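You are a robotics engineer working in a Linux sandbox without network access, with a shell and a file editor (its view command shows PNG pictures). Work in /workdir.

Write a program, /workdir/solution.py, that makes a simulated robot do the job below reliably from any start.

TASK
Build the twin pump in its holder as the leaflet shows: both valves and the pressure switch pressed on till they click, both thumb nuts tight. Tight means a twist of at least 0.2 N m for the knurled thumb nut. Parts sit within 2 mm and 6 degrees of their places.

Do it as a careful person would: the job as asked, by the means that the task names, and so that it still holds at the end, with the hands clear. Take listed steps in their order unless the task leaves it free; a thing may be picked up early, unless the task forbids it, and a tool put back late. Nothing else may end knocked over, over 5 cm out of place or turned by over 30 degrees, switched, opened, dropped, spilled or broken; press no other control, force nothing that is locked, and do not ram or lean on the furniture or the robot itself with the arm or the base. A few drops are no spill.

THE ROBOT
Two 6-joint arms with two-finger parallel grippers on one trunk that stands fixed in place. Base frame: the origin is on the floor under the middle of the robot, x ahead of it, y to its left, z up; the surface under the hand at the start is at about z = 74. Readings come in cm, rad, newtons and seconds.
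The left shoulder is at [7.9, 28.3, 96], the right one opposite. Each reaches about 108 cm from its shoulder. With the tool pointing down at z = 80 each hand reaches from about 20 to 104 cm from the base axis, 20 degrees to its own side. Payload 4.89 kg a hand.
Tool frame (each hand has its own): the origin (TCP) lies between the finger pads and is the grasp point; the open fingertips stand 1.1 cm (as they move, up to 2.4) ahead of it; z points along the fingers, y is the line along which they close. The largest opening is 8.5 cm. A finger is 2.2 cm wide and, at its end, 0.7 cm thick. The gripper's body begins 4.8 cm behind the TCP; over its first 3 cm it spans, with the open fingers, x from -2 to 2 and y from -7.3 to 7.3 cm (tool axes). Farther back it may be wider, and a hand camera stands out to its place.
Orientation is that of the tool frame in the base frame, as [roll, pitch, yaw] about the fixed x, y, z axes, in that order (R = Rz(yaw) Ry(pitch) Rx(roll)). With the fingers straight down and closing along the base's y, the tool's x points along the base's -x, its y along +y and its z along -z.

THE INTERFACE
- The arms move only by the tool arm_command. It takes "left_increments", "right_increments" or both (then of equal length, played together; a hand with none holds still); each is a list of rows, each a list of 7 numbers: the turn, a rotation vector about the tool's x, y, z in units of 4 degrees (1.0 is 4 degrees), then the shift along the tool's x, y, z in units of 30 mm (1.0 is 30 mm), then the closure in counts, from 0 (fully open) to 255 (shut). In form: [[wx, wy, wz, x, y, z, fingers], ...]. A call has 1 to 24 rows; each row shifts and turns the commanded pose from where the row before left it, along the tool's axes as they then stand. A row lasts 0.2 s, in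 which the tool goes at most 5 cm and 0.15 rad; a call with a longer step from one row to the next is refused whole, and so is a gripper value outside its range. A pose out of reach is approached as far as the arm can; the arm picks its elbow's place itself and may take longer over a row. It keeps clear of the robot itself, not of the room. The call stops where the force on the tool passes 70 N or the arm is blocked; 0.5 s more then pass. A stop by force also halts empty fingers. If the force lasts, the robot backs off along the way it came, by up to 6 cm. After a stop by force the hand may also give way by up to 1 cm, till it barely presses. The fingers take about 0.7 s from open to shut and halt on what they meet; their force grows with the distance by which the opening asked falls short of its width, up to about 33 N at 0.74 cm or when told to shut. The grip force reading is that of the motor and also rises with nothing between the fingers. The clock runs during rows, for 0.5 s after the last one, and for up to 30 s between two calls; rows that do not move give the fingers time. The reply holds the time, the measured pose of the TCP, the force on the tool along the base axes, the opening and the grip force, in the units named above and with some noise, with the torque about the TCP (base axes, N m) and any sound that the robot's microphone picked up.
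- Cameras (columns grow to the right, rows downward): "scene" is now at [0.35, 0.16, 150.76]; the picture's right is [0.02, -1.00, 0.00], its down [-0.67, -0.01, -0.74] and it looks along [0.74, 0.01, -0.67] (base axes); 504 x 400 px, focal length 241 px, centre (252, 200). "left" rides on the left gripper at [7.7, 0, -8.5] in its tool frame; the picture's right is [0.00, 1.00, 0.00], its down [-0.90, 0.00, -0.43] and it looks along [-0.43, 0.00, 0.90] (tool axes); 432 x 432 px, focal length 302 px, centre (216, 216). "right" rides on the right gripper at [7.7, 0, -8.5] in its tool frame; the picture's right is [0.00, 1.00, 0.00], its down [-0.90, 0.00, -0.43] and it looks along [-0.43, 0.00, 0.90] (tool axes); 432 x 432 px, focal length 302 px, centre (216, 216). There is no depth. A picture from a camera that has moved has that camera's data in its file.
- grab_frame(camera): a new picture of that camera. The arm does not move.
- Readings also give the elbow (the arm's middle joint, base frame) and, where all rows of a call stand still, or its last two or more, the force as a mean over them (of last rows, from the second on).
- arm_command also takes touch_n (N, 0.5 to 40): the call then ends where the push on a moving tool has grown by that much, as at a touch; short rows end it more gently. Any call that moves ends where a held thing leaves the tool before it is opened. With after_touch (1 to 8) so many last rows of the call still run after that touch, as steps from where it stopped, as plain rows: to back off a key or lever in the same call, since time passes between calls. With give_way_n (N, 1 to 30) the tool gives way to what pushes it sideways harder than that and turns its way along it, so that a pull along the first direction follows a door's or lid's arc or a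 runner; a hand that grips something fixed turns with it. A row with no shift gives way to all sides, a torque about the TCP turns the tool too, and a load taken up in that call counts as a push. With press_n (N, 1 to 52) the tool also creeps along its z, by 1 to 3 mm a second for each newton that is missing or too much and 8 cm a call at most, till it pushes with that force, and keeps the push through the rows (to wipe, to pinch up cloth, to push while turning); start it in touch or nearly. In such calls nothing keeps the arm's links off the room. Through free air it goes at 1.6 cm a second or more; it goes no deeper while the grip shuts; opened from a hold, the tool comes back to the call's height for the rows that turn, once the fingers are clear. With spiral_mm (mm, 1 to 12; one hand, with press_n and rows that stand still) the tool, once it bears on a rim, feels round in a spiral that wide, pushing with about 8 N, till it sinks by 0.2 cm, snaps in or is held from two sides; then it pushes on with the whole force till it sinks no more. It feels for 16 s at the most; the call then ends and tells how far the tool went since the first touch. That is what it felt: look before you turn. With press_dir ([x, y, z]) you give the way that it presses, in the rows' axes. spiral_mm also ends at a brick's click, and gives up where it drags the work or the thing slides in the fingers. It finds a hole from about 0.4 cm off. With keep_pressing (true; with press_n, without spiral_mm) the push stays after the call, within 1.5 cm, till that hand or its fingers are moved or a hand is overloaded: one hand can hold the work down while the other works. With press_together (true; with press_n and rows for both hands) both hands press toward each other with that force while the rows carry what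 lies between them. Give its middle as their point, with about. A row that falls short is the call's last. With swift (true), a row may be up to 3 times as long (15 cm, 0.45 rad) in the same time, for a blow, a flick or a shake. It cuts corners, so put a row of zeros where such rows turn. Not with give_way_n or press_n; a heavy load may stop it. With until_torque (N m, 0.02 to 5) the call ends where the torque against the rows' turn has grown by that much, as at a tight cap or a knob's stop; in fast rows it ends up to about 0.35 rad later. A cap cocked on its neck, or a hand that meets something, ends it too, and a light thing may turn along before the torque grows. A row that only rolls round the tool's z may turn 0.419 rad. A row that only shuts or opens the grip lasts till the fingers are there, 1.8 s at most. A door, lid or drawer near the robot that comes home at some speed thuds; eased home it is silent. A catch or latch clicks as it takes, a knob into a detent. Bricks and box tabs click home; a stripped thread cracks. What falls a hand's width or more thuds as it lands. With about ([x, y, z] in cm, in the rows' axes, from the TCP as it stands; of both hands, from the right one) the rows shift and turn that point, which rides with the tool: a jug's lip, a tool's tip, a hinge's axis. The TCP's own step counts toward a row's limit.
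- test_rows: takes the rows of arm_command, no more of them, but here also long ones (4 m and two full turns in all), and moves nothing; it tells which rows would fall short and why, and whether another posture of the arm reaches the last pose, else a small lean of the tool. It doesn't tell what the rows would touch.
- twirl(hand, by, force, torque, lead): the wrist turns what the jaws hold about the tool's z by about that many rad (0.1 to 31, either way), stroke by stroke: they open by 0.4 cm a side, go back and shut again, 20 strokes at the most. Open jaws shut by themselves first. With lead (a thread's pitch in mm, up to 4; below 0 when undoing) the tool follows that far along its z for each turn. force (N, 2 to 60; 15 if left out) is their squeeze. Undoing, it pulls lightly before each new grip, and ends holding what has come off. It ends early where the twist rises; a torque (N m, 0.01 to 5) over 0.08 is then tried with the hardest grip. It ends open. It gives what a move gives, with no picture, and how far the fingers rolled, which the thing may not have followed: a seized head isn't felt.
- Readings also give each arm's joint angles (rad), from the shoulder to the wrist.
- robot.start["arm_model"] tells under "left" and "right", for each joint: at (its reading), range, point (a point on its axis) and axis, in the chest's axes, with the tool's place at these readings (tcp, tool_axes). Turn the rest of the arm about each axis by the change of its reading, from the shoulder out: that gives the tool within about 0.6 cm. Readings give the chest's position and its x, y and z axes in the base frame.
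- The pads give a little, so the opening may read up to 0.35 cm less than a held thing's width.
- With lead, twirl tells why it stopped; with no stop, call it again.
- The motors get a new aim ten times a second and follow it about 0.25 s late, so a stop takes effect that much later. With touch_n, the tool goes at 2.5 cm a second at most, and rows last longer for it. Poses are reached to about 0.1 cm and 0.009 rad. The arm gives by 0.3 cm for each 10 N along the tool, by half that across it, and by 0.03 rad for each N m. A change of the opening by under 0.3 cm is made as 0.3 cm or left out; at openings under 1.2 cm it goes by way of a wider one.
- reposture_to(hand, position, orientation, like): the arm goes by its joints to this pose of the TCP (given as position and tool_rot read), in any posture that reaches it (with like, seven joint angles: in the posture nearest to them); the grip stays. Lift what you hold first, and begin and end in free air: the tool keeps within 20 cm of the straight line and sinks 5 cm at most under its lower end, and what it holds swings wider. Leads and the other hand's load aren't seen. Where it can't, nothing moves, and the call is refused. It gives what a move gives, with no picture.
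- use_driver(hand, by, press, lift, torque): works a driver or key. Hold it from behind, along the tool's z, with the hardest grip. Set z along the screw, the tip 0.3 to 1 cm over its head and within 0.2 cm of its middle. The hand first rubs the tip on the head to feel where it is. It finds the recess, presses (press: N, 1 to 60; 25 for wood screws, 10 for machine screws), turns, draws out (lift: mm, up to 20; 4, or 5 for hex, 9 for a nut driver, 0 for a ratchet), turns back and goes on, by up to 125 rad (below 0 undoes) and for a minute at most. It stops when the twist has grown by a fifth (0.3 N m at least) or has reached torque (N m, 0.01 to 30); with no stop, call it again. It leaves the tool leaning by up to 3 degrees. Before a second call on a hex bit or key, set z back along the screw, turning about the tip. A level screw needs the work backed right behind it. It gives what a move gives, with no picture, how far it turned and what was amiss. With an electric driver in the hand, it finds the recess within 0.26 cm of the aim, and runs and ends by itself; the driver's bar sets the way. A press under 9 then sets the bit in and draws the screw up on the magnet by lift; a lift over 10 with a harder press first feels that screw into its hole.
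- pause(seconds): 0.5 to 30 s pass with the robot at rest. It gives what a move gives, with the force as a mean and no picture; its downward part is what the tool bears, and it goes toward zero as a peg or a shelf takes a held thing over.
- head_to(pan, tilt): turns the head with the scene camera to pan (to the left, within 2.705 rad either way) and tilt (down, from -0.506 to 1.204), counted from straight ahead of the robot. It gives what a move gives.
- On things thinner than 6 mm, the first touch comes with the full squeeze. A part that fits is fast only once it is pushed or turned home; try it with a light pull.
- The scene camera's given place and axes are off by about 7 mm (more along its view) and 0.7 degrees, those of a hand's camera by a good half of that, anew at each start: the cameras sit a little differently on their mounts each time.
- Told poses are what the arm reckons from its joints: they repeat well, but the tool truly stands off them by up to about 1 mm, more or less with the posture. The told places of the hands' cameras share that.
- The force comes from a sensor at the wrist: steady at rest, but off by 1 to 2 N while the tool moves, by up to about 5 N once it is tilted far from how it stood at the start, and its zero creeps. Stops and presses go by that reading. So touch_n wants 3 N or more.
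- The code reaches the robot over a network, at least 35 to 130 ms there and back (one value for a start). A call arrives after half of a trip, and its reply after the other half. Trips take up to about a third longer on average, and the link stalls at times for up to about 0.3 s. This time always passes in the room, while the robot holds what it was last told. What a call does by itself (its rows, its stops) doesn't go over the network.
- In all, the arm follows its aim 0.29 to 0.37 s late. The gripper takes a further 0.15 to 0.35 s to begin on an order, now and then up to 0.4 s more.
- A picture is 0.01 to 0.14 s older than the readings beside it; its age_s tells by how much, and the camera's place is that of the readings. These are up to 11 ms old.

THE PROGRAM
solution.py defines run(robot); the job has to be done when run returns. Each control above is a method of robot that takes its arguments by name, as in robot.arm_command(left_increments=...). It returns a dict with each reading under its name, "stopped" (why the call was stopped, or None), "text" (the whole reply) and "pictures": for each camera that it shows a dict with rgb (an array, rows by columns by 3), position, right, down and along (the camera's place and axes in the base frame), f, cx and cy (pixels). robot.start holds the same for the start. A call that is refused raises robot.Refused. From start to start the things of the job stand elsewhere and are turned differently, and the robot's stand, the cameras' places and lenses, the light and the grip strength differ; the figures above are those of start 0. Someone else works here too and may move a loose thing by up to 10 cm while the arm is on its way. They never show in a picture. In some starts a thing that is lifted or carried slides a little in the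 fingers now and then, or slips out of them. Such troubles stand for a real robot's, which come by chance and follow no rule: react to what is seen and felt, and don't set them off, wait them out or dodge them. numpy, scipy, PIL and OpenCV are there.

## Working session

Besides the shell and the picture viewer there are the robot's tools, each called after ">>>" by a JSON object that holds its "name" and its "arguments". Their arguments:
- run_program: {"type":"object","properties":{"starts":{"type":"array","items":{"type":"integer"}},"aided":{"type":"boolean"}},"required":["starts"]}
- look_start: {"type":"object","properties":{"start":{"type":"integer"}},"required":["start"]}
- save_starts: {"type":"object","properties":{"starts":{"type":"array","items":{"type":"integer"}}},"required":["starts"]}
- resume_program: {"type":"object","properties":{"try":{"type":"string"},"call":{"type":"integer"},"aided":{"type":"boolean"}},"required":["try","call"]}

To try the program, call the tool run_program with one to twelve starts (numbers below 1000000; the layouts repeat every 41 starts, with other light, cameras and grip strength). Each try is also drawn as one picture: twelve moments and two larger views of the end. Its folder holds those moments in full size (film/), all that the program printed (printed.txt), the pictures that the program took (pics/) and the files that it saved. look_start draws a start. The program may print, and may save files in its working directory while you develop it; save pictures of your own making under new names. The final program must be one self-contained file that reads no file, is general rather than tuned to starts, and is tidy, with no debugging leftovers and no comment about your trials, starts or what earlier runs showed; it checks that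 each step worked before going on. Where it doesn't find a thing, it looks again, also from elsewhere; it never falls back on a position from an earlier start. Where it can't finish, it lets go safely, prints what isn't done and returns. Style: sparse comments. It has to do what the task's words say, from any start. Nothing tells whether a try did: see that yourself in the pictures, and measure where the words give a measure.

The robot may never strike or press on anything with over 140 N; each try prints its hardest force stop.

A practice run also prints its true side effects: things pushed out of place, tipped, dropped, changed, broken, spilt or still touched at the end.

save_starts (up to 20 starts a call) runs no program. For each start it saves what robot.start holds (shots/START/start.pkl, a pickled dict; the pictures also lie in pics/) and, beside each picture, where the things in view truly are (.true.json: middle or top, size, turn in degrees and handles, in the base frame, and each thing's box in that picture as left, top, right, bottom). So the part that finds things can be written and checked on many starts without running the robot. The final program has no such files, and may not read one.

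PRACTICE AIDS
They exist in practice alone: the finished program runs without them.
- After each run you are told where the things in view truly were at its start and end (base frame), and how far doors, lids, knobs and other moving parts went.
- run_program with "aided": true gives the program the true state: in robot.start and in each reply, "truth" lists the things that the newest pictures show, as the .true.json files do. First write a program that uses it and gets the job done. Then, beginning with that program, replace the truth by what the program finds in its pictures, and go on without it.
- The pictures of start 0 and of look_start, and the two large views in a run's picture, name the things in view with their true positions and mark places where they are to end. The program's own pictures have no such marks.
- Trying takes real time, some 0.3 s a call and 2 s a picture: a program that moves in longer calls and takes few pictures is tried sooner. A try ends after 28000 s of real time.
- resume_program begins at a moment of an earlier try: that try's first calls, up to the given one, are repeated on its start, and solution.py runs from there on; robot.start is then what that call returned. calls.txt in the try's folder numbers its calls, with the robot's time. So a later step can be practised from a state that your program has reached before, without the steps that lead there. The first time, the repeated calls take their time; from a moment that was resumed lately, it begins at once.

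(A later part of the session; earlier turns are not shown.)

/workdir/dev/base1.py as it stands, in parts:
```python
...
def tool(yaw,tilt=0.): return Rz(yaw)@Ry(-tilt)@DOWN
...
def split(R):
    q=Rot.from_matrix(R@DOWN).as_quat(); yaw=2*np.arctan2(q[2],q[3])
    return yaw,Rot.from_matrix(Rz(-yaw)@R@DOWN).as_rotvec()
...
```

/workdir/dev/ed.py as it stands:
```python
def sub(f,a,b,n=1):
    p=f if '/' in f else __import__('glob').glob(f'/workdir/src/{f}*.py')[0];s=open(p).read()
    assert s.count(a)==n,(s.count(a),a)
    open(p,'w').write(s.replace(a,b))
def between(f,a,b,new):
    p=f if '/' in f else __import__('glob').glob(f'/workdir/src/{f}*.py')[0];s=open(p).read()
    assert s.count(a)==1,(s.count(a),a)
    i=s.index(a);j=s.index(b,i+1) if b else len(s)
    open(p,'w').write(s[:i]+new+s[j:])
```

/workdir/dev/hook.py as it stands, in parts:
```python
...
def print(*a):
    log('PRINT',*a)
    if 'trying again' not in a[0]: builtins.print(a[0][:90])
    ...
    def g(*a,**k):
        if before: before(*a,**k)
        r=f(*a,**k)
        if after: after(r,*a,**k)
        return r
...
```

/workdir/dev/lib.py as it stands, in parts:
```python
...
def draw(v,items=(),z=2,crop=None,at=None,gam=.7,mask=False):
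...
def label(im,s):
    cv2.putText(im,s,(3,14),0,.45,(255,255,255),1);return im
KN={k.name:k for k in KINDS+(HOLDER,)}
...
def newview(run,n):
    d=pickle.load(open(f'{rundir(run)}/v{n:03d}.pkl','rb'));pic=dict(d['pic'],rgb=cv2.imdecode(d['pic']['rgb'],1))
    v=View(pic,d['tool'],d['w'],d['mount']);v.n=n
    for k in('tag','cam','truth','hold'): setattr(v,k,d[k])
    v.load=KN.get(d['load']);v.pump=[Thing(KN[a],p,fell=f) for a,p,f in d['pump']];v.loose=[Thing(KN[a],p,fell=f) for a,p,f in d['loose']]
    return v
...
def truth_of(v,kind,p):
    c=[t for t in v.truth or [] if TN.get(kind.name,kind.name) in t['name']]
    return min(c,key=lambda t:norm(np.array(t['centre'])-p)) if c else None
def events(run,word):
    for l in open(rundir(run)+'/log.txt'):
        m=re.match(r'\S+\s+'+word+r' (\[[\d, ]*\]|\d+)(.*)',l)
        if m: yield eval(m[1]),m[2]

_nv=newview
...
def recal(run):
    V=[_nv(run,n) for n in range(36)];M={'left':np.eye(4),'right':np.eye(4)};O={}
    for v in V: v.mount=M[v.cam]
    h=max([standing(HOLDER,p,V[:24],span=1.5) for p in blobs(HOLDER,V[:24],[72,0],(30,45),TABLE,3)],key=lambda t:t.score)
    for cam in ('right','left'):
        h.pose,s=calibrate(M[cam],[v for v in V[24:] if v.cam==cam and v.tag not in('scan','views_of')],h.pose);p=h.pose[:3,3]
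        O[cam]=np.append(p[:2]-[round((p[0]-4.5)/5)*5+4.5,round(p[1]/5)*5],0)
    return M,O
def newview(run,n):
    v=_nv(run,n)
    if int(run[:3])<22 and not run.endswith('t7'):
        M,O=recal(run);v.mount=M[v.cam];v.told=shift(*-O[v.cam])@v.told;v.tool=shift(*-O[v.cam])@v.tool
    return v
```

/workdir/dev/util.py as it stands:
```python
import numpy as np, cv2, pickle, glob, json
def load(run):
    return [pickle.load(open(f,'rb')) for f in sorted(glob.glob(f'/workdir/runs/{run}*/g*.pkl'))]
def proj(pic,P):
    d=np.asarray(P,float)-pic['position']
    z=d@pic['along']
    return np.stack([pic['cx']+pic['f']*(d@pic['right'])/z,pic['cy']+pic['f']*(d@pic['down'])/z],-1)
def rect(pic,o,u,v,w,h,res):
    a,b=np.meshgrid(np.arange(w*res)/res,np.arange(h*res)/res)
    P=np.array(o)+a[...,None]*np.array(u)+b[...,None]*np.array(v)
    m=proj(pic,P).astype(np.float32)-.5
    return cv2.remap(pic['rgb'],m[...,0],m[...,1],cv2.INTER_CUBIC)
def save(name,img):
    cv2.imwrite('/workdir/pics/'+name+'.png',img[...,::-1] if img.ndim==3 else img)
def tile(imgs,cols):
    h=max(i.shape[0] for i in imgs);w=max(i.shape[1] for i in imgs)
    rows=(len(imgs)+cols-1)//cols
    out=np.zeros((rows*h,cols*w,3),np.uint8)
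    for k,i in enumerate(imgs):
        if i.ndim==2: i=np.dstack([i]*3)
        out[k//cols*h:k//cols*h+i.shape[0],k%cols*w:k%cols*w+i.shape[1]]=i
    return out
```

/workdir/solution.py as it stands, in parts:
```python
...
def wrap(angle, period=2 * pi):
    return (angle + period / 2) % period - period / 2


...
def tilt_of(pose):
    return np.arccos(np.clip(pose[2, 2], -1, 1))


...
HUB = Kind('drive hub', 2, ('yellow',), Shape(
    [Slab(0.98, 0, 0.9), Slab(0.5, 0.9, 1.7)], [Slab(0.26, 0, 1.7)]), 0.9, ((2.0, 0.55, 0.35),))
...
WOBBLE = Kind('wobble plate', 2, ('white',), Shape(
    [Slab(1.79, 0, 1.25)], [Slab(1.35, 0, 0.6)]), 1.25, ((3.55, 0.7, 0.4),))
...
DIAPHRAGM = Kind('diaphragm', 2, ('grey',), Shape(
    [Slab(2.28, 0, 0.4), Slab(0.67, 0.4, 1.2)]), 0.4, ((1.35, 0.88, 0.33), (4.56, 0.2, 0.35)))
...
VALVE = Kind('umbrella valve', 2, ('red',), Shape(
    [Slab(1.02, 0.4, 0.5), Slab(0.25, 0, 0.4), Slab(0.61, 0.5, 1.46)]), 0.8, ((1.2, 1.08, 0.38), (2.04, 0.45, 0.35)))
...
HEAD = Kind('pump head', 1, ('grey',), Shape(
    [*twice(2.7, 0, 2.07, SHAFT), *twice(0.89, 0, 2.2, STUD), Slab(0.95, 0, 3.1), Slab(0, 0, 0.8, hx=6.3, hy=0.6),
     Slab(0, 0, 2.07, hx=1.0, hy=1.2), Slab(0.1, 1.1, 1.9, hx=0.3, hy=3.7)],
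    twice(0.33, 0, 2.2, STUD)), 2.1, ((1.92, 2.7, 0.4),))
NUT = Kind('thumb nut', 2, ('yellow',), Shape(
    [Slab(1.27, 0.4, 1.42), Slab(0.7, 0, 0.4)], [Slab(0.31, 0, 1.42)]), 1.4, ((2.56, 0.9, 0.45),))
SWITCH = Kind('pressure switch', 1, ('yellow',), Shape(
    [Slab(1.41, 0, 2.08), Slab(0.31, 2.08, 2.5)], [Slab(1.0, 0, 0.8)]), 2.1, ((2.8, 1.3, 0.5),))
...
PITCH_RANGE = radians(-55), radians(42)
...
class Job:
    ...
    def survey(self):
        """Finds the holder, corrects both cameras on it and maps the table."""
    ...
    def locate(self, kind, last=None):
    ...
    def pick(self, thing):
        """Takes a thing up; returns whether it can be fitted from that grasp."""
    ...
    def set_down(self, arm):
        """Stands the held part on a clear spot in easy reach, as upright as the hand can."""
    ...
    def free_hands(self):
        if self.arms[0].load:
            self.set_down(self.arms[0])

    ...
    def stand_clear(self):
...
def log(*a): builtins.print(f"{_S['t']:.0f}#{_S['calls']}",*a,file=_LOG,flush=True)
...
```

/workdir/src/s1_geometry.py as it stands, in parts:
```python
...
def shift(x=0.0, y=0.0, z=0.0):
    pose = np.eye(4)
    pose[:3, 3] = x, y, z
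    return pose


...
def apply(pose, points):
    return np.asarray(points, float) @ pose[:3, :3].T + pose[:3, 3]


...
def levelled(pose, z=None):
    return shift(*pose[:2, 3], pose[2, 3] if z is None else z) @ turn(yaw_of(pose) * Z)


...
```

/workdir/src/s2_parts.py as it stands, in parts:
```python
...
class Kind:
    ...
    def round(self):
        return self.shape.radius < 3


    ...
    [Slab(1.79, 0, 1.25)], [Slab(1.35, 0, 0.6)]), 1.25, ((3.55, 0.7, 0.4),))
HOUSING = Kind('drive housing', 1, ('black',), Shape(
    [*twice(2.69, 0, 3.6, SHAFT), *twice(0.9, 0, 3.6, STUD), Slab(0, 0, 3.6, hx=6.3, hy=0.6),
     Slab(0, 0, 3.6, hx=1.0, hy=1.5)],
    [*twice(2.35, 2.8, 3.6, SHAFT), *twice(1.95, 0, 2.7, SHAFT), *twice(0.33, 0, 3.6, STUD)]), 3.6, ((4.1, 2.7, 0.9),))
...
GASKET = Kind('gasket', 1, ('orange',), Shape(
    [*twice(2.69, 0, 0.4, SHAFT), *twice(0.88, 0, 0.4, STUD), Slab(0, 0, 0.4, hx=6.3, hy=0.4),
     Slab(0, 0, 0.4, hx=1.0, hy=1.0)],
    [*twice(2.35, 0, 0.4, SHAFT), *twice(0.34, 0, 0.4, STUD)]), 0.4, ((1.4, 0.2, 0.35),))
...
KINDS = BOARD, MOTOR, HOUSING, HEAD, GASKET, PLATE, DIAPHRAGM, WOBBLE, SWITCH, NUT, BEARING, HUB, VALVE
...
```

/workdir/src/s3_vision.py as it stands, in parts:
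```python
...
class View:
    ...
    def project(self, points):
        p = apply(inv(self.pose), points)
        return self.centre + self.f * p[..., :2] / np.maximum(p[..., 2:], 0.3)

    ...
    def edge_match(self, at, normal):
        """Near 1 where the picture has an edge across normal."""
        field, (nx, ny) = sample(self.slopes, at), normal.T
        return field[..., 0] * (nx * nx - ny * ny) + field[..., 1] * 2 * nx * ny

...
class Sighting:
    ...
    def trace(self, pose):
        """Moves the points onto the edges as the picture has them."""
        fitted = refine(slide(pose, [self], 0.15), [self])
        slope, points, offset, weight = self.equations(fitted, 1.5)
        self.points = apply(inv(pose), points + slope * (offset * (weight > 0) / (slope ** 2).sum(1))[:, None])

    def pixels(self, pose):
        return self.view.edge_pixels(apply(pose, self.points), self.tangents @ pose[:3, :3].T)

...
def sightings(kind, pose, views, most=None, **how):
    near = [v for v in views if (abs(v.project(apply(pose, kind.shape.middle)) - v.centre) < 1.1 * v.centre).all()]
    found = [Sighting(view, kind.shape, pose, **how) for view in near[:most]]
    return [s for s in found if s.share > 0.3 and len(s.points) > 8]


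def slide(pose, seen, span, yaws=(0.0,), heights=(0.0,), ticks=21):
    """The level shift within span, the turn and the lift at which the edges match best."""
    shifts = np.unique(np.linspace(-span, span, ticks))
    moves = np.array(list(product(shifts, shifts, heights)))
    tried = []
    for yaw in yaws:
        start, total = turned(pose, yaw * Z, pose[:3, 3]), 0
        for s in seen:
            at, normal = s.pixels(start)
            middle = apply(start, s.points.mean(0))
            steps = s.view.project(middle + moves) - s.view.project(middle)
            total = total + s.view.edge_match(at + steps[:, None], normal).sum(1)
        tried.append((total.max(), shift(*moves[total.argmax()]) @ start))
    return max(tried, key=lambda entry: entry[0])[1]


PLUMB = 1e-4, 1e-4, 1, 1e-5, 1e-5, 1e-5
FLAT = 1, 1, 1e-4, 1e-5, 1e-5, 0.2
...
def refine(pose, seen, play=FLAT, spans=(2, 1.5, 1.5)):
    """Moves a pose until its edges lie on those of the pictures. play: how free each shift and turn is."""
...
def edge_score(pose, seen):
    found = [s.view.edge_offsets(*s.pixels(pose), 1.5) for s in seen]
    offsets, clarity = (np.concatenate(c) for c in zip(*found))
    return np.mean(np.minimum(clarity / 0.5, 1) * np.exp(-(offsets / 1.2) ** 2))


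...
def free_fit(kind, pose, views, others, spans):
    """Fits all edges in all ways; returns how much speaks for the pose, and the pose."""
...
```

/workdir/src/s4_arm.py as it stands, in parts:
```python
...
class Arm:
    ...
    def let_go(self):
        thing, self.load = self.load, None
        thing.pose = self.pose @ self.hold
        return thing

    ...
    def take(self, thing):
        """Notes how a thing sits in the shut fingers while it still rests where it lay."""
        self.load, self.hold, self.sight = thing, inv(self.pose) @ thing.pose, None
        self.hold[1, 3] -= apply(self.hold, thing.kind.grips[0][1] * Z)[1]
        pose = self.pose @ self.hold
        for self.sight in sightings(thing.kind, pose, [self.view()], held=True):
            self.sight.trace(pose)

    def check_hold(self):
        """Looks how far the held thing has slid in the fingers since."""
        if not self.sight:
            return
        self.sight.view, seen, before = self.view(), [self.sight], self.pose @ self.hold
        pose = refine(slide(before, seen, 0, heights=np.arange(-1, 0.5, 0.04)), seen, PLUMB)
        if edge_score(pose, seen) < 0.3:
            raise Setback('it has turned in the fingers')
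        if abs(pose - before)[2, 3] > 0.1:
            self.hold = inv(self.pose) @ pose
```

```bash
cd /workdir/dev && cat > t14.py <<'E'
# hold check against truth
from lib import *
import os
if not os.path.exists('/tmp/holds.pkl'):
  L=[]
  for d in sorted(glob.glob(f'/workdir/runs/02[01]_start*')):
    run=d.split('/')[-1];hov=[n for n,_ in events(run,'hover')]
    for n,_ in events(run,'held'):
      if n+1 not in hov: continue
      a,b=newview(run,n),newview(run,n+1);k=a.load;ta,tb=(truth_of(v,k,apply(v.tool@a.hold,k.shape.middle)) for v in(a,b))
      if not(ta and tb) or ta['tilt']>6: continue
      V=[newview(run,n-3),newview(run,n-2)];g=levelled(a.tool@a.hold)
      oth=[x for x in a.pump+a.loose if norm(x.pose[:3,3]-g[:3,3])>1 or x.kind is not k]
      p=free_fit(k,g,V,oth,(3,2,1.5,1.5))[1];p=levelled(p@shift(*k.shape.middle))@shift(*-k.shape.middle)
      if abs(p[2,3]-74)<.28: p[2,3]=74
      H=inv(a.tool)@p;H[1,3]-=apply(H,k.grips[0][1]*Z)[1]
      L.append((run,n,k.name,H,apply(inv(a.tool),ta['centre']),apply(inv(b.tool),tb['centre']),tb['tilt'],a.mount,recal(run)[1][a.cam]))
  pickle.dump(L,open('/tmp/holds.pkl','wb'))
L=pickle.load(open('/tmp/holds.pkl','rb'))
from lib import _nv
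class A(Arm):
    def __init__(s): pass
    def view(s): return s.v
E=[]
for k in('gasket','drive housing'): print(k,[(round(l[3][0,3],2),round(l[5][0],2)) for l in L if l[2]==k])
for run,n,k,H,ta,tb,tilt,M,O in L:
    k=KN[k];a,b=_nv(run,n),_nv(run,n+1);a.mount=b.mount=M;e=tb-ta;r=[]
    for mode in 'tm':
        s=sightings(k,a.tool@H,[a],held=True)[0]
        if mode=='t': s.trace(a.tool@H)
        s.view=b;before=b.tool@H
        pose=refine(slide(before,[s],0,heights=np.arange(-1,.3,.04)),[s],(.02,.02,1,.01,.01,.01))
        r+=[(before-pose)[2,3],edge_score(pose,[s])]
    E.append([e[2],*r,KINDS.index(k)])
    if abs(e[2])>.14 or min(r[1],r[3])<.3 or max(abs(r[0]),abs(r[2]))>.16: print(run,n,k.name,'true',e.round(2),'t',tilt,np.round(r,2))
E=np.array(E);E=E[abs(E[:,0])<.14]
for i in sorted(set(E[:,-1])): e=E[E[:,-1]==i,1:5];print(KINDS[int(i)].name.ljust(16),e.mean(0).round(2),e.std(0).round(2))
E
python t14.py | sed 's/np.float64//g'
```

```text
gasket [((0.05), (0.05)), ((-0.06), (0.04)), ((0.01), (-0.01)), ((0.15), (-0.05)), ((0.09), (0.04)), ((-0.1), (0.0)), ((-0.05), (-0.04)), ((0.01), (0.04)), ((0.08), (-0.07)), ((-0.08), (0.0))]
drive housing [((0.02), (-0.0)), ((-0.02), (0.07)), ((-0.17), (-0.02)), ((-0.04), (0.03)), ((0.06), (0.02)), ((0.09), (0.02)), ((0.14), (0.03)), ((-0.11), (0.04)), ((0.06), (0.01)), ((0.06), (-0.06)), ((-0.05), (0.06))]
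020_start1 75 bearing true [-0.1  -0.03  0.46] t 1 [0.44 0.85 0.4  0.78]
020_start1 125 drive housing true [0.02 0.08 0.5 ] t 0 [0.18 0.39 0.67 0.42]
020_start1 130 drive housing true [ 0.02 -0.02  0.31] t 0 [0.15 0.5  0.09 0.43]
020_start2 147 drive housing true [-0.03  0.09  0.02] t 0 [0.01 0.54 0.2  0.38]
020_start2 154 diaphragm true [-0.01  0.06 -0.  ] t 0 [-0.01  0.47 -0.24  0.29]
020_start2 168 valve plate true [ 0.04  0.07 -0.02] t 0 [ 0.03  0.62 -0.23  0.44]
020_start4 95 diaphragm true [ 0.03 -0.   -0.01] t 0 [ 0.17  0.43 -0.06  0.37]
020_start4 109 valve plate true [ 0.01  0.02 -0.01] t 0 [ 0.03  0.62 -0.3   0.43]
020_start4 116 valve plate true [0.01 0.1  0.01] t 0 [-0.    0.57 -0.3   0.43]
021_start0 126 drive housing true [-0.08 -0.03  0.04] t 0 [ 0.01  0.46 -0.26  0.36]
021_start0 142 diaphragm true [-0.03  0.08  0.01] t 0 [-0.17  0.38 -0.15  0.36]
021_start0 150 valve plate true [-0.04  0.03  0.03] t 0 [-0.04  0.63 -0.28  0.44]
021_start0 159 valve plate true [-0.04  0.   -0.01] t 0 [ 0.02  0.64 -0.21  0.44]
021_start0 187 gasket true [-0.04  0.01  0.04] t 0 [-0.02  0.75 -0.24  0.21]
021_start18 81 motor unit true [-0.07 -0.07  0.  ] t 1 [-0.01  0.35  0.19  0.47]
021_start18 122 wobble plate true [0.02 0.06 0.02] t 0 [-0.02  0.6  -0.23  0.31]
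021_start18 138 drive housing true [ 0.04  0.09 -0.05] t 0 [ 0.01  0.5  -0.29  0.37]
021_start18 146 diaphragm true [-0.1   0.02  0.03] t 0 [-0.04  0.39 -0.26  0.29]
021_start18 162 diaphragm true [-0.08  0.04  0.04] t 0 [-0.35  0.33 -0.32  0.26]
021_start18 186 valve plate true [-0.06 -0.04 -0.04] t 0 [ 0.01  0.4  -0.19  0.36]
021_start18 198 valve plate true [-0.11 -0.07 -0.04] t 0 [ 0.01  0.46 -0.27  0.39]
021_start18 206 umbrella valve true [-0.05 -0.08  0.05] t 2 [-0.19  0.5  -0.16  0.47]
021_start18 223 gasket true [ 0.02  0.07 -0.04] t 0 [-0.    0.73 -0.25  0.32]
021_start3 56 motor unit true [-0.1  -0.02  0.02] t 0 [-0.    0.57  0.16  0.63]
021_start3 124 diaphragm true [ 0.   -0.01 -0.06] t 0 [-0.02  0.41 -0.18  0.36]
021_start3 145 valve plate true [-0.    0.04  0.02] t 0 [ 0.01  0.51 -0.22  0.39]
021_start3 157 valve plate true [ 0.01  0.08 -0.06] t 0 [ 0.02  0.61 -0.21  0.44]
021_start3 165 umbrella valve true [ 0.02 -0.03  0.06] t 5 [-0.01  0.53 -0.2   0.39]
021_start3 181 umbrella valve true [ 0.08 -0.04  0.05] t 2 [-0.08  0.68 -0.16  0.38]
021_start5 118 diaphragm true [ 0.03 -0.04 -0.04] t 0 [ 0.04  0.45 -0.18  0.34]
021_start5 126 diaphragm true [-0.01  0.07 -0.04] t 0 [-0.24  0.47 -0.37  0.35]
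021_start5 178 pump head true [ 0.04 -0.02  0.02] t 1 [ 0.01  0.66 -0.26  0.24]
021_start6 93 motor unit true [-0.    0.03  0.06] t 0 [0.01 0.5  0.2  0.62]
021_start6 149 wobble plate true [ 0.02 -0.02  0.07] t 0 [-0.01  0.53 -0.36  0.44]
021_start6 157 drive housing true [-0.04  0.    0.  ] t 0 [-0.    0.52 -0.24  0.38]
021_start6 165 diaphragm true [ 0.02 -0.05 -0.02] t 0 [ 0.01  0.51 -0.16  0.39]
021_start6 198 valve plate true [ 0.03  0.15 -0.03] t 0 [ 0.02  0.56 -0.25  0.41]
021_start8 98 wobble plate true [-0.04  0.04 -0.  ] t 0 [ 0.    0.53 -0.18  0.41]
021_start8 107 drive housing true [-0.02 -0.1  -0.  ] t 0 [-0.01  0.47 -0.29  0.34]
021_start8 128 diaphragm true [ 0. -0. -0.] t 0 [ 0.    0.53 -0.17  0.35]
021_start8 185 valve plate true [-0.1   0.01 -0.05] t 0 [-0.03  0.52 -0.4   0.41]
021_start8 193 umbrella valve true [-0.01 -0.06 -0.  ] t 1 [-0.04  0.63 -0.18  0.43]
021_start8 201 umbrella valve true [-0.03  0.01  0.01] t 2 [-0.04  0.57 -0.24  0.51]
021_start8 209 gasket true [-0.1   0.01  0.01] t 0 [-0.02  0.72 -0.31  0.29]
021_start8 217 pump head true [ 0.07 -0.01  0.45] t 0 [ 0.04  0.39 -0.06  0.34]
021_start8 236 thumb nut true [-0.03  0.04  0.37] t 1 [0.35 0.78 0.32 0.58]
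021_start8 246 pressure switch true [ 0.08 -0.03  0.21] t 1 [0.12 0.64 0.08 0.47]
021_start9 113 diaphragm true [-0.   -0.05 -0.03] t 0 [-0.02  0.55 -0.33  0.38]
021_start9 127 diaphragm true [-0.04  0.06 -0.04] t 0 [-0.03  0.48 -0.24  0.33]
021_start9 159 umbrella valve true [0.05 0.   0.34] t 0 [0.23 0.66 0.17 0.46]
motor unit       [-0.    0.56  0.15  0.59] [0.01 0.08 0.03 0.05]
drive housing    [ 0.    0.54 -0.12  0.4 ] [0.01 0.07 0.16 0.07]
pump head        [0.01 0.62 0.03 0.52] [0.02 0.08 0.11 0.13]
gasket           [-0.01  0.74 -0.05  0.55] [0.01 0.04 0.15 0.19]
valve plate      [ 0.01  0.6  -0.12  0.48] [0.02 0.07 0.17 0.09]
diaphragm        [-0.03  0.46 -0.17  0.35] [0.11 0.06 0.09 0.04]
wobble plate     [0.   0.59 0.03 0.47] [0.02 0.04 0.13 0.06]
pressure switch  [ 0.01  0.69 -0.01  0.53] [0.02 0.06 0.05 0.09]
thumb nut        [0.   0.69 0.   0.56] [0.02 0.08 0.04 0.06]
bearing          [-0.01  0.85 -0.03  0.76] [0.02 0.05 0.05 0.05]
drive hub        [ 0.    0.74 -0.04  0.64] [0.02 0.04 0.05 0.04]
umbrella valve   [-0.02  0.68 -0.07  0.47] [0.05 0.09 0.08 0.08]
```

```bash
cd /workdir/dev && python - <<'E'
from ed import *
sub('s3',"""            at, normal = s.pixels(start)
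            middle = apply(start, s.points.mean(0))
            steps = s.view.project(middle + moves) - s.view.project(middle)
            total = total + s.view.edge_match(at + steps[:, None], normal).sum(1)
""","""            at = s.view.project(apply(start, s.points) + moves[:, None])
            total = total + s.view.edge_match(at, s.pixels(start)[1]).sum(1)
""")
sub('s3',"""        self.points = apply(inv(pose), points + slope * (offset * (weight > 0) / (slope ** 2).sum(1))[:, None])
""","""        points = apply(inv(pose), points + slope * (offset / (slope ** 2).sum(1))[:, None])
        self.points, self.tangents = points[weight > 0], self.tangents[weight > 0]
        return self
""")
sub('s3','"""Moves the points onto the edges as the picture has them."""','"""Keeps the edges that the picture has, and moves the points onto them."""')
sub('s4',"""        for self.sight in sightings(thing.kind, pose, [self.view()], held=True):
            self.sight.trace(pose)
""","""        for sight in sightings(thing.kind, pose, [self.view()], held=True):
            self.sight = sight if len(sight.trace(pose).points) > 15 else None
""")
sub('s4',"""        pose = self.pose @ self.hold
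        for sight""","""        if thing.kind in (HOUSING, GASKET) and abs(self.hold[0, 3]) < 0.4 and abs(self.hold[0, 2]) < 0.05:
            self.hold[0, 3] = 0  # their waists settle on the pads
        pose = self.pose @ self.hold
        for sight""")
sub('s3',"PLUMB = 1e-4, 1e-4, 1, 1e-5, 1e-5, 1e-5","PLUMB = 0.02, 0.02, 1, 0.01, 0.01, 0.01")
sub('s4',"""        if abs(pose - before)[2, 3] > 0.1:
            self.hold = inv(self.pose) @ pose""","""        if abs(pose - before)[2, 3] > 0.1:
            self.hold = inv(self.pose) @ shift(z=(pose - before)[2, 3]) @ before""")
sub('./t14.py',"max(abs(r[0]),abs(r[2]))>.16","abs(r[0])>.1")
sub('./t14.py',"min(r[1],r[3])<.3","r[1]<.5")
E
python t14.py | tail -n +3
```

```text
020_start1 75 bearing true [-0.1  -0.03  0.46] t 1 [0.44 0.88 0.4  0.78]
020_start1 125 drive housing true [0.02 0.08 0.5 ] t 0 [0.48 0.79 0.59 0.49]
020_start1 130 drive housing true [ 0.02 -0.02  0.31] t 0 [0.27 0.78 0.33 0.53]
021_start18 172 diaphragm true [-0.03 -0.01 -0.04] t 0 [-0.06  0.48 -0.14  0.3 ]
021_start18 206 umbrella valve true [-0.05 -0.08  0.05] t 2 [-0.15  0.66 -0.16  0.47]
021_start3 124 diaphragm true [ 0.   -0.01 -0.06] t 0 [ 0.19  0.61 -0.18  0.36]
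021_start3 132 diaphragm true [0.06 0.03 0.06] t 0 [ 0.24  0.72 -0.03  0.4 ]
021_start5 126 diaphragm true [-0.01  0.07 -0.04] t 0 [-0.24  0.51 -0.04  0.32]
021_start8 217 pump head true [ 0.07 -0.01  0.45] t 0 [0.45 0.75 0.46 0.5 ]
021_start8 236 thumb nut true [-0.03  0.04  0.37] t 1 [0.35 0.88 0.32 0.58]
021_start8 246 pressure switch true [ 0.08 -0.03  0.21] t 1 [0.12 0.72 0.08 0.46]
021_start9 159 umbrella valve true [0.05 0.   0.34] t 0 [0.23 0.88 0.17 0.46]
motor unit       [-0.01  0.83  0.15  0.59] [0.01 0.06 0.03 0.05]
drive housing    [0.   0.8  0.05 0.42] [0.01 0.04 0.08 0.07]
pump head        [0.01 0.84 0.06 0.54] [0.01 0.01 0.05 0.1 ]
gasket           [-0.01  0.89 -0.04  0.55] [0.01 0.02 0.14 0.18]
valve plate      [0.   0.8  0.07 0.52] [0.02 0.08 0.1  0.08]
diaphragm        [ 0.01  0.64 -0.07  0.35] [0.09 0.08 0.13 0.04]
wobble plate     [0.   0.83 0.07 0.47] [0.02 0.05 0.09 0.06]
pressure switch  [0.01 0.77 0.01 0.53] [0.02 0.06 0.04 0.09]
thumb nut        [0.   0.82 0.   0.56] [0.02 0.06 0.04 0.06]
bearing          [-0.01  0.89 -0.03  0.76] [0.02 0.04 0.05 0.05]
drive hub        [ 0.    0.81 -0.04  0.64] [0.02 0.05 0.05 0.04]
umbrella valve   [-0.02  0.84 -0.08  0.47] [0.05 0.1  0.08 0.08]
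```

```bash
cd /workdir/dev && python - <<'E'
from ed import *
sub('s4',"        if abs(pose - before)[2, 3] > 0.1:\n","        if abs(pose - before)[2, 3] > 0.1 and edge_score(pose, seen) > edge_score(before, seen) + 0.15:\n")
E
cat > x_flip.py <<'E'

def upset(job,kind,goes):
    global grasp_options,PITCH_RANGE
    plain,PR=grasp_options,PITCH_RANGE
    def pitch_of(H): return np.arctan2(-H[0,2],-H[2,2])
    def wrong(thing,arms):
        for g in plain(thing,arms):
            p=pitch_of(inv(g.pose)@thing.pose)
            g.cost+=-2*abs(p)-10*abs(p-np.clip(p,*PR))+12*max(0,pi-max(abs(p-PR[0]),abs(p-PR[1])));yield g
    thing=None
    for go in range(goes+3):
        try:
            job.free_hands();thing=job.locate(kind,thing if thing in job.loose else None)
            t=min([x for x in _S['truth'] if {'thumb nut':'nut'}.get(kind.name,kind.name) in x['name']] or [dict(centre=[0,0,0],tilt=np.degrees(tilt_of(thing.pose)))],key=lambda x:norm(x['centre']-thing.middle))
            if goes==0 or t['tilt']>140: return
            grasp_options=wrong
            try: job.pick(thing)
            finally: grasp_options=plain
            a=job.arms[0];p=pitch_of(a.hold);q=max(np.linspace(*PR,30),key=lambda q:abs(wrap(p-q)));PITCH_RANGE=(q,q)
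            try: job.set_down(a)
            finally: PITCH_RANGE=PR
            goes-=1
        except Setback as e: print(f'{kind.name}: {e}; trying again')
def experiment(robot):
    job=Job(robot);job.survey();k=int(robot.start['left_position'][0]*100)
    for kind in (HUB,WOBBLE,DIAPHRAGM,VALVE,NUT,SWITCH,HOUSING,HEAD):
        log('== upset',kind.name)
        try: upset(job,kind,2)
        except Unfinished as e: print(str(e))
    job.stand_clear()
E
./mk dev/x_flip.py; python -m pyflakes ../solution.py | head
```

```text
python3.13: No module named pyflakes
```

>>> {"name": "run_program", "arguments": {"starts": [5,7], "aided": true}}

```text
start 5: the program ran to its end; ended at 1068 s after 481 calls; force stops 0; side effects: none; picture: runs/022_start5/film.png
truly, at the start (base frame, cm): twin motor unit middle [77.0, 37.6, 80.9], turned -42.0 degrees; brass drive hub middle [68.4, 5.1, 74.8], turned -152.0 degrees; hub bearing middle [64.3, 26.7, 74.4], turned 155.0 degrees; wobble plate middle [93.0, 27.0, 74.8], turned -9.0 degrees; twin pump diaphragm middle [62.2, -3.7, 74.6], turned -170.0 degrees; valve plate middle [56.1, -12.8, 74.7], turned 31.0 degrees; brass drive hub middle [86.8, 4.9, 74.8], turned 52.0 degrees; hub bearing middle [92.9, 7.6, 74.4], turned -170.0 degrees; wobble plate middle [55.7, 7.8, 74.8], turned 170.0 degrees; twin pump diaphragm middle [79.3, -0.1, 74.6], turned -132.0 degrees; valve plate middle [88.5, -1.1, 74.7], turned -89.0 degrees; drive housing middle [62.7, -29.1, 75.8], turned -138.0 degrees; head gasket middle [93.0, -25.2, 75.9], turned -90.0 degrees; twin pump head middle [77.7, -28.3, 75.6], turned -103.0 degrees; knurled thumb nut middle [58.1, 14.8, 74.7], turned -78.0 degrees; umbrella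 valve middle [88.0, -28.2, 75.3], turned -90.0 degrees
truly, at the end (base frame, cm):

start 7: the program ran to its end; ended at 1323 s after 593 calls; force stops 0; side effects: none; picture: runs/022_start7/film.png
truly, at the start (base frame, cm): twin motor unit middle [94.6, 35.7, 80.9], turned -118.0 degrees; brass drive hub middle [83.5, 37.4, 74.8], turned -154.0 degrees; hub bearing middle [65.8, 39.3, 74.4], turned 127.0 degrees; wobble plate middle [94.6, 16.3, 74.8], turned 108.0 degrees; twin pump diaphragm middle [64.0, 23.2, 74.6], turned 32.0 degrees; valve plate middle [84.0, 27.7, 74.7], turned 167.0 degrees; brass drive hub middle [74.7, 20.1, 74.8], turned -143.0 degrees; hub bearing middle [77.2, 28.6, 74.4], turned 22.0 degrees; wobble plate middle [63.2, 5.3, 74.8], turned 0.0 degrees; twin pump diaphragm middle [81.2, 0.7, 74.6], turned -51.0 degrees; valve plate middle [54.8, 9.9, 74.7], turned -90.0 degrees; drive housing middle [56.6, -16.1, 75.8], turned -20.0 degrees; head gasket middle [94.1, -20.4, 75.9], turned -91.0 degrees; twin pump head middle [76.2, -23.4, 75.6], turned -101.0 degrees; umbrella valve middle [67.4, -0.1, 74.8], turned -69.0 degrees; knurled thumb nut middle [65.0, 13.2, 74.7], turned 74.0 degrees
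truly, at the end (base frame, cm): 
there is no room to put a part down
```

```bash
cd /workdir/dev
for s in 5 7; do ./lg 022_start$s 140 | grep -v 'held\|set down\|calib' | cut -d' ' -f2- | sed 's/ y-\?[0-9.]* / /g; s/grasp \(.*\) \(left\|right\) \(c[^ ]*\) \[[^]]*\]/g \3/; s/open.*//'; done
```

```text
MAP 20 motor unit [77. 38.] 0.48 MISSING []
== upset drive hub
seen [36, 37] drive hub [68.49 5.13 74.] t0.0 s0.78 TRUE [68.4, 5.1] 74.0 t0
g c24.2 l[0. -42.] 
seen [40, 41, 42] drive hub fell [73.97 9.83 75.06] t89.5 s0.60 TRUE [73.9, 10.6] 73.6 t90
g c8.0 l[4.8 -30.4] 
seen [45, 46, 47] drive hub fell [62.4 7.7 75.34] t121.1 s0.60 TRUE [63.0, 7.8] 73.2 t122
== upset wobble plate
seen [48, 49] wobble plate [55.78 7.84 74.] t0.0 s0.83 TRUE [55.7, 7.8] 74.0 t0
g c23.5 l[-0. -42.] 
seen [52, 53, 54] wobble plate fell [56.42 7.72 75.84] t88.1 s0.57 TRUE [56.2, 8.4] 73.5 t90
g c4.3 l[-4.5 -37.8] 
seen [57, 58, 59] wobble plate fell [56.08 7.85 75.58] t179.4 s0.73 
== upset diaphragm
seen [60, 61] diaphragm [62.26 -3.7 74.] t0.0 s0.57 
g c23.8 l[0. -48.] 
seen [64, 65, 66] diaphragm fell [58.49 -2.26 75.2] t178.5 s0.70 
== upset umbrella valve
seen [67, 68] umbrella valve [88.13 -28.19 74.52] t0.0 s0.67 
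g c24.3 l[-0. -48.] 
seen [71, 72, 73] umbrella valve fell [83.04 -39.8 75.64] t179.6 s0.71 
== upset thumb nut
seen [74, 75] thumb nut [68.63 10.13 74.] t0.0 s0.71 
g c22.8 l[-0. -42.] 
seen [78, 79, 80] thumb nut fell [67.43 9.27 74.] t0.0 s0.68 
g c22.6 l[-0. -42.] 
seen [83, 84, 85] thumb nut fell [68.11 10.02 75.33] t90.8 s0.48 
== upset pressure switch
seen [86, 87] pressure switch [79.24 7.86 74.] t0.0 s0.74 
g c22.0 l[-0. -42.] 
seen [90, 91, 92] pressure switch fell [80.57 7.61 75.57] t88.9 s0.58 
g c6.1 l[-10.5 48.6] 
seen [95, 96, 97] pressure switch fell [80.13 7.98 76.57] t179.6 s0.74 
== upset drive housing
seen [98, 99] drive housing [62.72 -29.04 74.] t0.0 s0.68 
g c27.1 l[0. 0.] 
seen [102, 103, 104] drive housing fell None 
found 105 107 drive housing [59. -33.] 0.75
seen [108, 109, 110] drive housing fell [59.37 -32.65 74.] t0.0 s0.65 
g c27.1 l[0. 0.] 
seen [113, 114, 115] drive housing fell None 
found 116 118 drive housing [61. -35.] 0.75
seen [119, 120, 121] drive housing fell [60.73 -35.4 74.] t0.0 s0.67 
== upset pump head
seen [122, 123] pump head [77.8 -28.26 74.] t0.0 s0.68 
g c22.4 l[0. -54.] 
seen [126, 127, 128] pump head fell None 
found 129 131 
seen [132, 133, 134] pump head fell None 
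seen [135, 136, 137] pump head fell None 
seen [138, 139, 140] pump head fell None 
found 141 164 pump head [84. -17.] 0.34
seen [165, 166, 167] pump head fell [84.09 -16.99 75.] t0.0 s0.48 
g c21.2 l[0. -54.] 
PRINT pump head: the fingers missed it; trying again
seen [169, 170] pump head [84.24 -17.09 74.94] t0.0 s0.54 
g c24.2 l[0. -54.] 
PRINT pump head: the fingers missed it; trying again
seen [172, 173] pump head [84.25 -17.1 74.98] t0.0 s0.50 
g c24.4 l[-0. 54.] 
PRINT pump head: the fingers missed it; trying again
seen [175, 176] pump head [84.3 -17.17 74.98] t0.0 s0.50 
g c27.2 l[-0. -54.] 
PRINT pump head: the fingers missed it; trying again
END cpu 186
MAP 20 motor unit [95. 36.] 0.50 MISSING []
== upset drive hub
seen [36, 37] drive hub [74.69 20.15 74.] t0.0 s0.83 TRUE [74.7, 20.1] 74.0 t0
g c24.1 l[0. -42.] 
seen [40, 41, 42] drive hub fell [73.93 19.87 75.01] t90.0 s0.55 TRUE [74.5, 20.5] 73.6 t90
g c5.5 l[4.7 47.9] 
seen [45, 46, 47] drive hub fell [73.89 19.8 75.78] t179.3 s0.71 TRUE [73.9, 19.8] 74.0 t180
== upset wobble plate
seen [48, 49] wobble plate [63.12 5.32 74.] t0.0 s0.78 TRUE [63.2, 5.3] 74.0 t0
g c23.5 l[0. -42.] 
seen [52, 53, 54] wobble plate fell [64.35 5.88 75.92] t91.0 s0.56 TRUE [63.8, 5.4] 73.3 t90
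g c4.9 l[14.4 -34.3] 
seen [57, 58, 59] wobble plate fell [62.05 3.98 75.6] t179.1 s0.60 
== upset diaphragm
seen [60, 61] diaphragm [81.18 0.76 74.] t0.0 s0.68 
g c24.6 l[-0. -48.] 
seen [64, 65, 66] diaphragm fell [74.47 -10.49 75.14] t175.9 s0.63 
== upset umbrella valve
seen [67, 68] umbrella valve [67.35 -0.09 74.] t0.0 s0.75 
g c22.2 l[0. -48.] 
PRINT umbrella valve: it is not where it was; trying again
seen [70, 71] umbrella valve [65.19 -1.4 74.06] t23.5 s0.75 
g c21.8 l[1.9 -24.6] 
seen [74, 75, 76] umbrella valve fell [66.13 -2.05 75.18] t111.5 s0.55 
g c6.9 l[-6.2 -14.4] 
seen [79, 80, 81] umbrella valve fell [61.03 -9.66 75.19] t111.6 s0.52 
== upset thumb nut
seen [82, 83] thumb nut [65.02 13.22 74.] t0.0 s0.75 
g c22.3 l[0. -42.] 
seen [86, 87, 88] thumb nut fell None 
found 89 91 
seen [92, 93, 94] thumb nut fell None 
seen [95, 96, 97] thumb nut fell None 
seen [98, 99, 100] thumb nut fell None 
found 101 124 
seen [125, 126, 127] thumb nut fell [63.87 13.75 75.35] t91.1 s0.47 
g c5.5 l[8.3 46.6] 
PRINT there is no room to put a part down
== upset pressure switch
seen [130, 131] pressure switch [83.06 11.23 74.] t0.0 s0.80 
g c22.7 l[0. -48.] 
seen [134, 135, 136] pressure switch fell [81.06 13.68 75.48] t89.5 s0.58 
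g c7.7 l[-1.3 -24.5] 
seen [139, 140, 141] pressure switch fell [81.89 16.27 76.52] t178.2 s0.70 
== upset drive housing
seen [142, 143] drive housing [56.64 -16.15 74.] t0.0 s0.71 
g c27.3 l[0. 0.] 
seen [146, 147, 148] drive housing fell None 
found 149 151 drive housing [53. -14.] 0.74
seen [152, 153, 154] drive housing fell [53.21 -13.88 74.] t0.0 s0.71 
g c27.3 l[0. 0.] 
seen [157, 158, 159] drive housing fell None 
found 160 162 drive housing [57. -15.] 0.75
seen [163, 164, 165] drive housing fell [57.15 -15.3 74.] t0.0 s0.68 
== upset pump head
seen [166, 167] pump head [76.23 -23.42 74.] t0.0 s0.67 
g c22.3 l[0. -54.] 
seen [170, 171, 172] pump head fell None 
found 173 175 
seen [176, 177, 178] pump head fell None 
seen [179, 180, 181] pump head fell None 
seen [182, 183, 184] pump head fell None 
found 185 208 pump head [83. -13.] 0.39
seen [209, 210, 211] pump head fell [82.74 -12.74 74.95] t0.0 s0.50 
g c21.6 l[0. -54.] 
PRINT pump head: the fingers missed it; trying again
seen [213, 214] pump head [82.72 -12.72 74.99] t0.0 s0.51 
g c24.3 l[8.2 -54.3] 
PRINT pump head: the fingers missed it; trying again
seen [216, 217] pump head [82.76 -12.77 74.93] t0.0 s0.54 
g c24.3 l[-0. -54.] 
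PRINT pump head: the fingers missed it; trying again
seen [219, 220] pump head [82.72 -12.75 74.96] t0.0 s0.53 
g c24.4 l[0. 54.] 
PRINT pump head: the fingers missed it; trying again
END cpu 194
```

```bash
cd /workdir/dev && cat > t16.py <<'E'
from lib import *
ims=[]
L=[(7,45,(73.9,19.8,75),3),(7,40,(74.5,20.5,75),3),(7,43,(74.5,20.5,75),3),(5,57,(56.08,7.85,75),2),(5,52,(56.2,8.4,75.8),2),(5,53,(56.2,8.4,75.8),2),
(5,64,(58.5,-2.3,74.8),2),(5,65,(58.5,-2.3,74.8),2),(5,71,(83,-39.8,75),3),(7,74,(66.1,-2,75),3),(7,75,(66.1,-2,75),3),(7,76,(66.1,-2,75),3),
(5,83,(68.1,10,75.3),3),(5,84,(68.1,10,75.3),3),(5,85,(68.1,10,75.3),3),(5,95,(80.1,8,75.5),3),(5,90,(80.6,7.6,75.5),2),(5,91,(80.6,7.6,75.5),2),
(5,165,(84.1,-17,76),1),(5,169,(84.1,-17,76),1),(5,170,(84.1,-17,76),1),(5,168,(84.1,-17,76),1),(5,124,(77.8,-28.3,76),1),(7,86,(63.9,13.7,75.3),1)]
for s,n,p,z in L: ims.append(label(draw(newview(f'022_start{s}',n),[],z=z,crop=250,at=np.array(p)),f'{s}:{n}'))
save('t',tile(ims,6))
E
python t16.py
```

```text
(no output)
```

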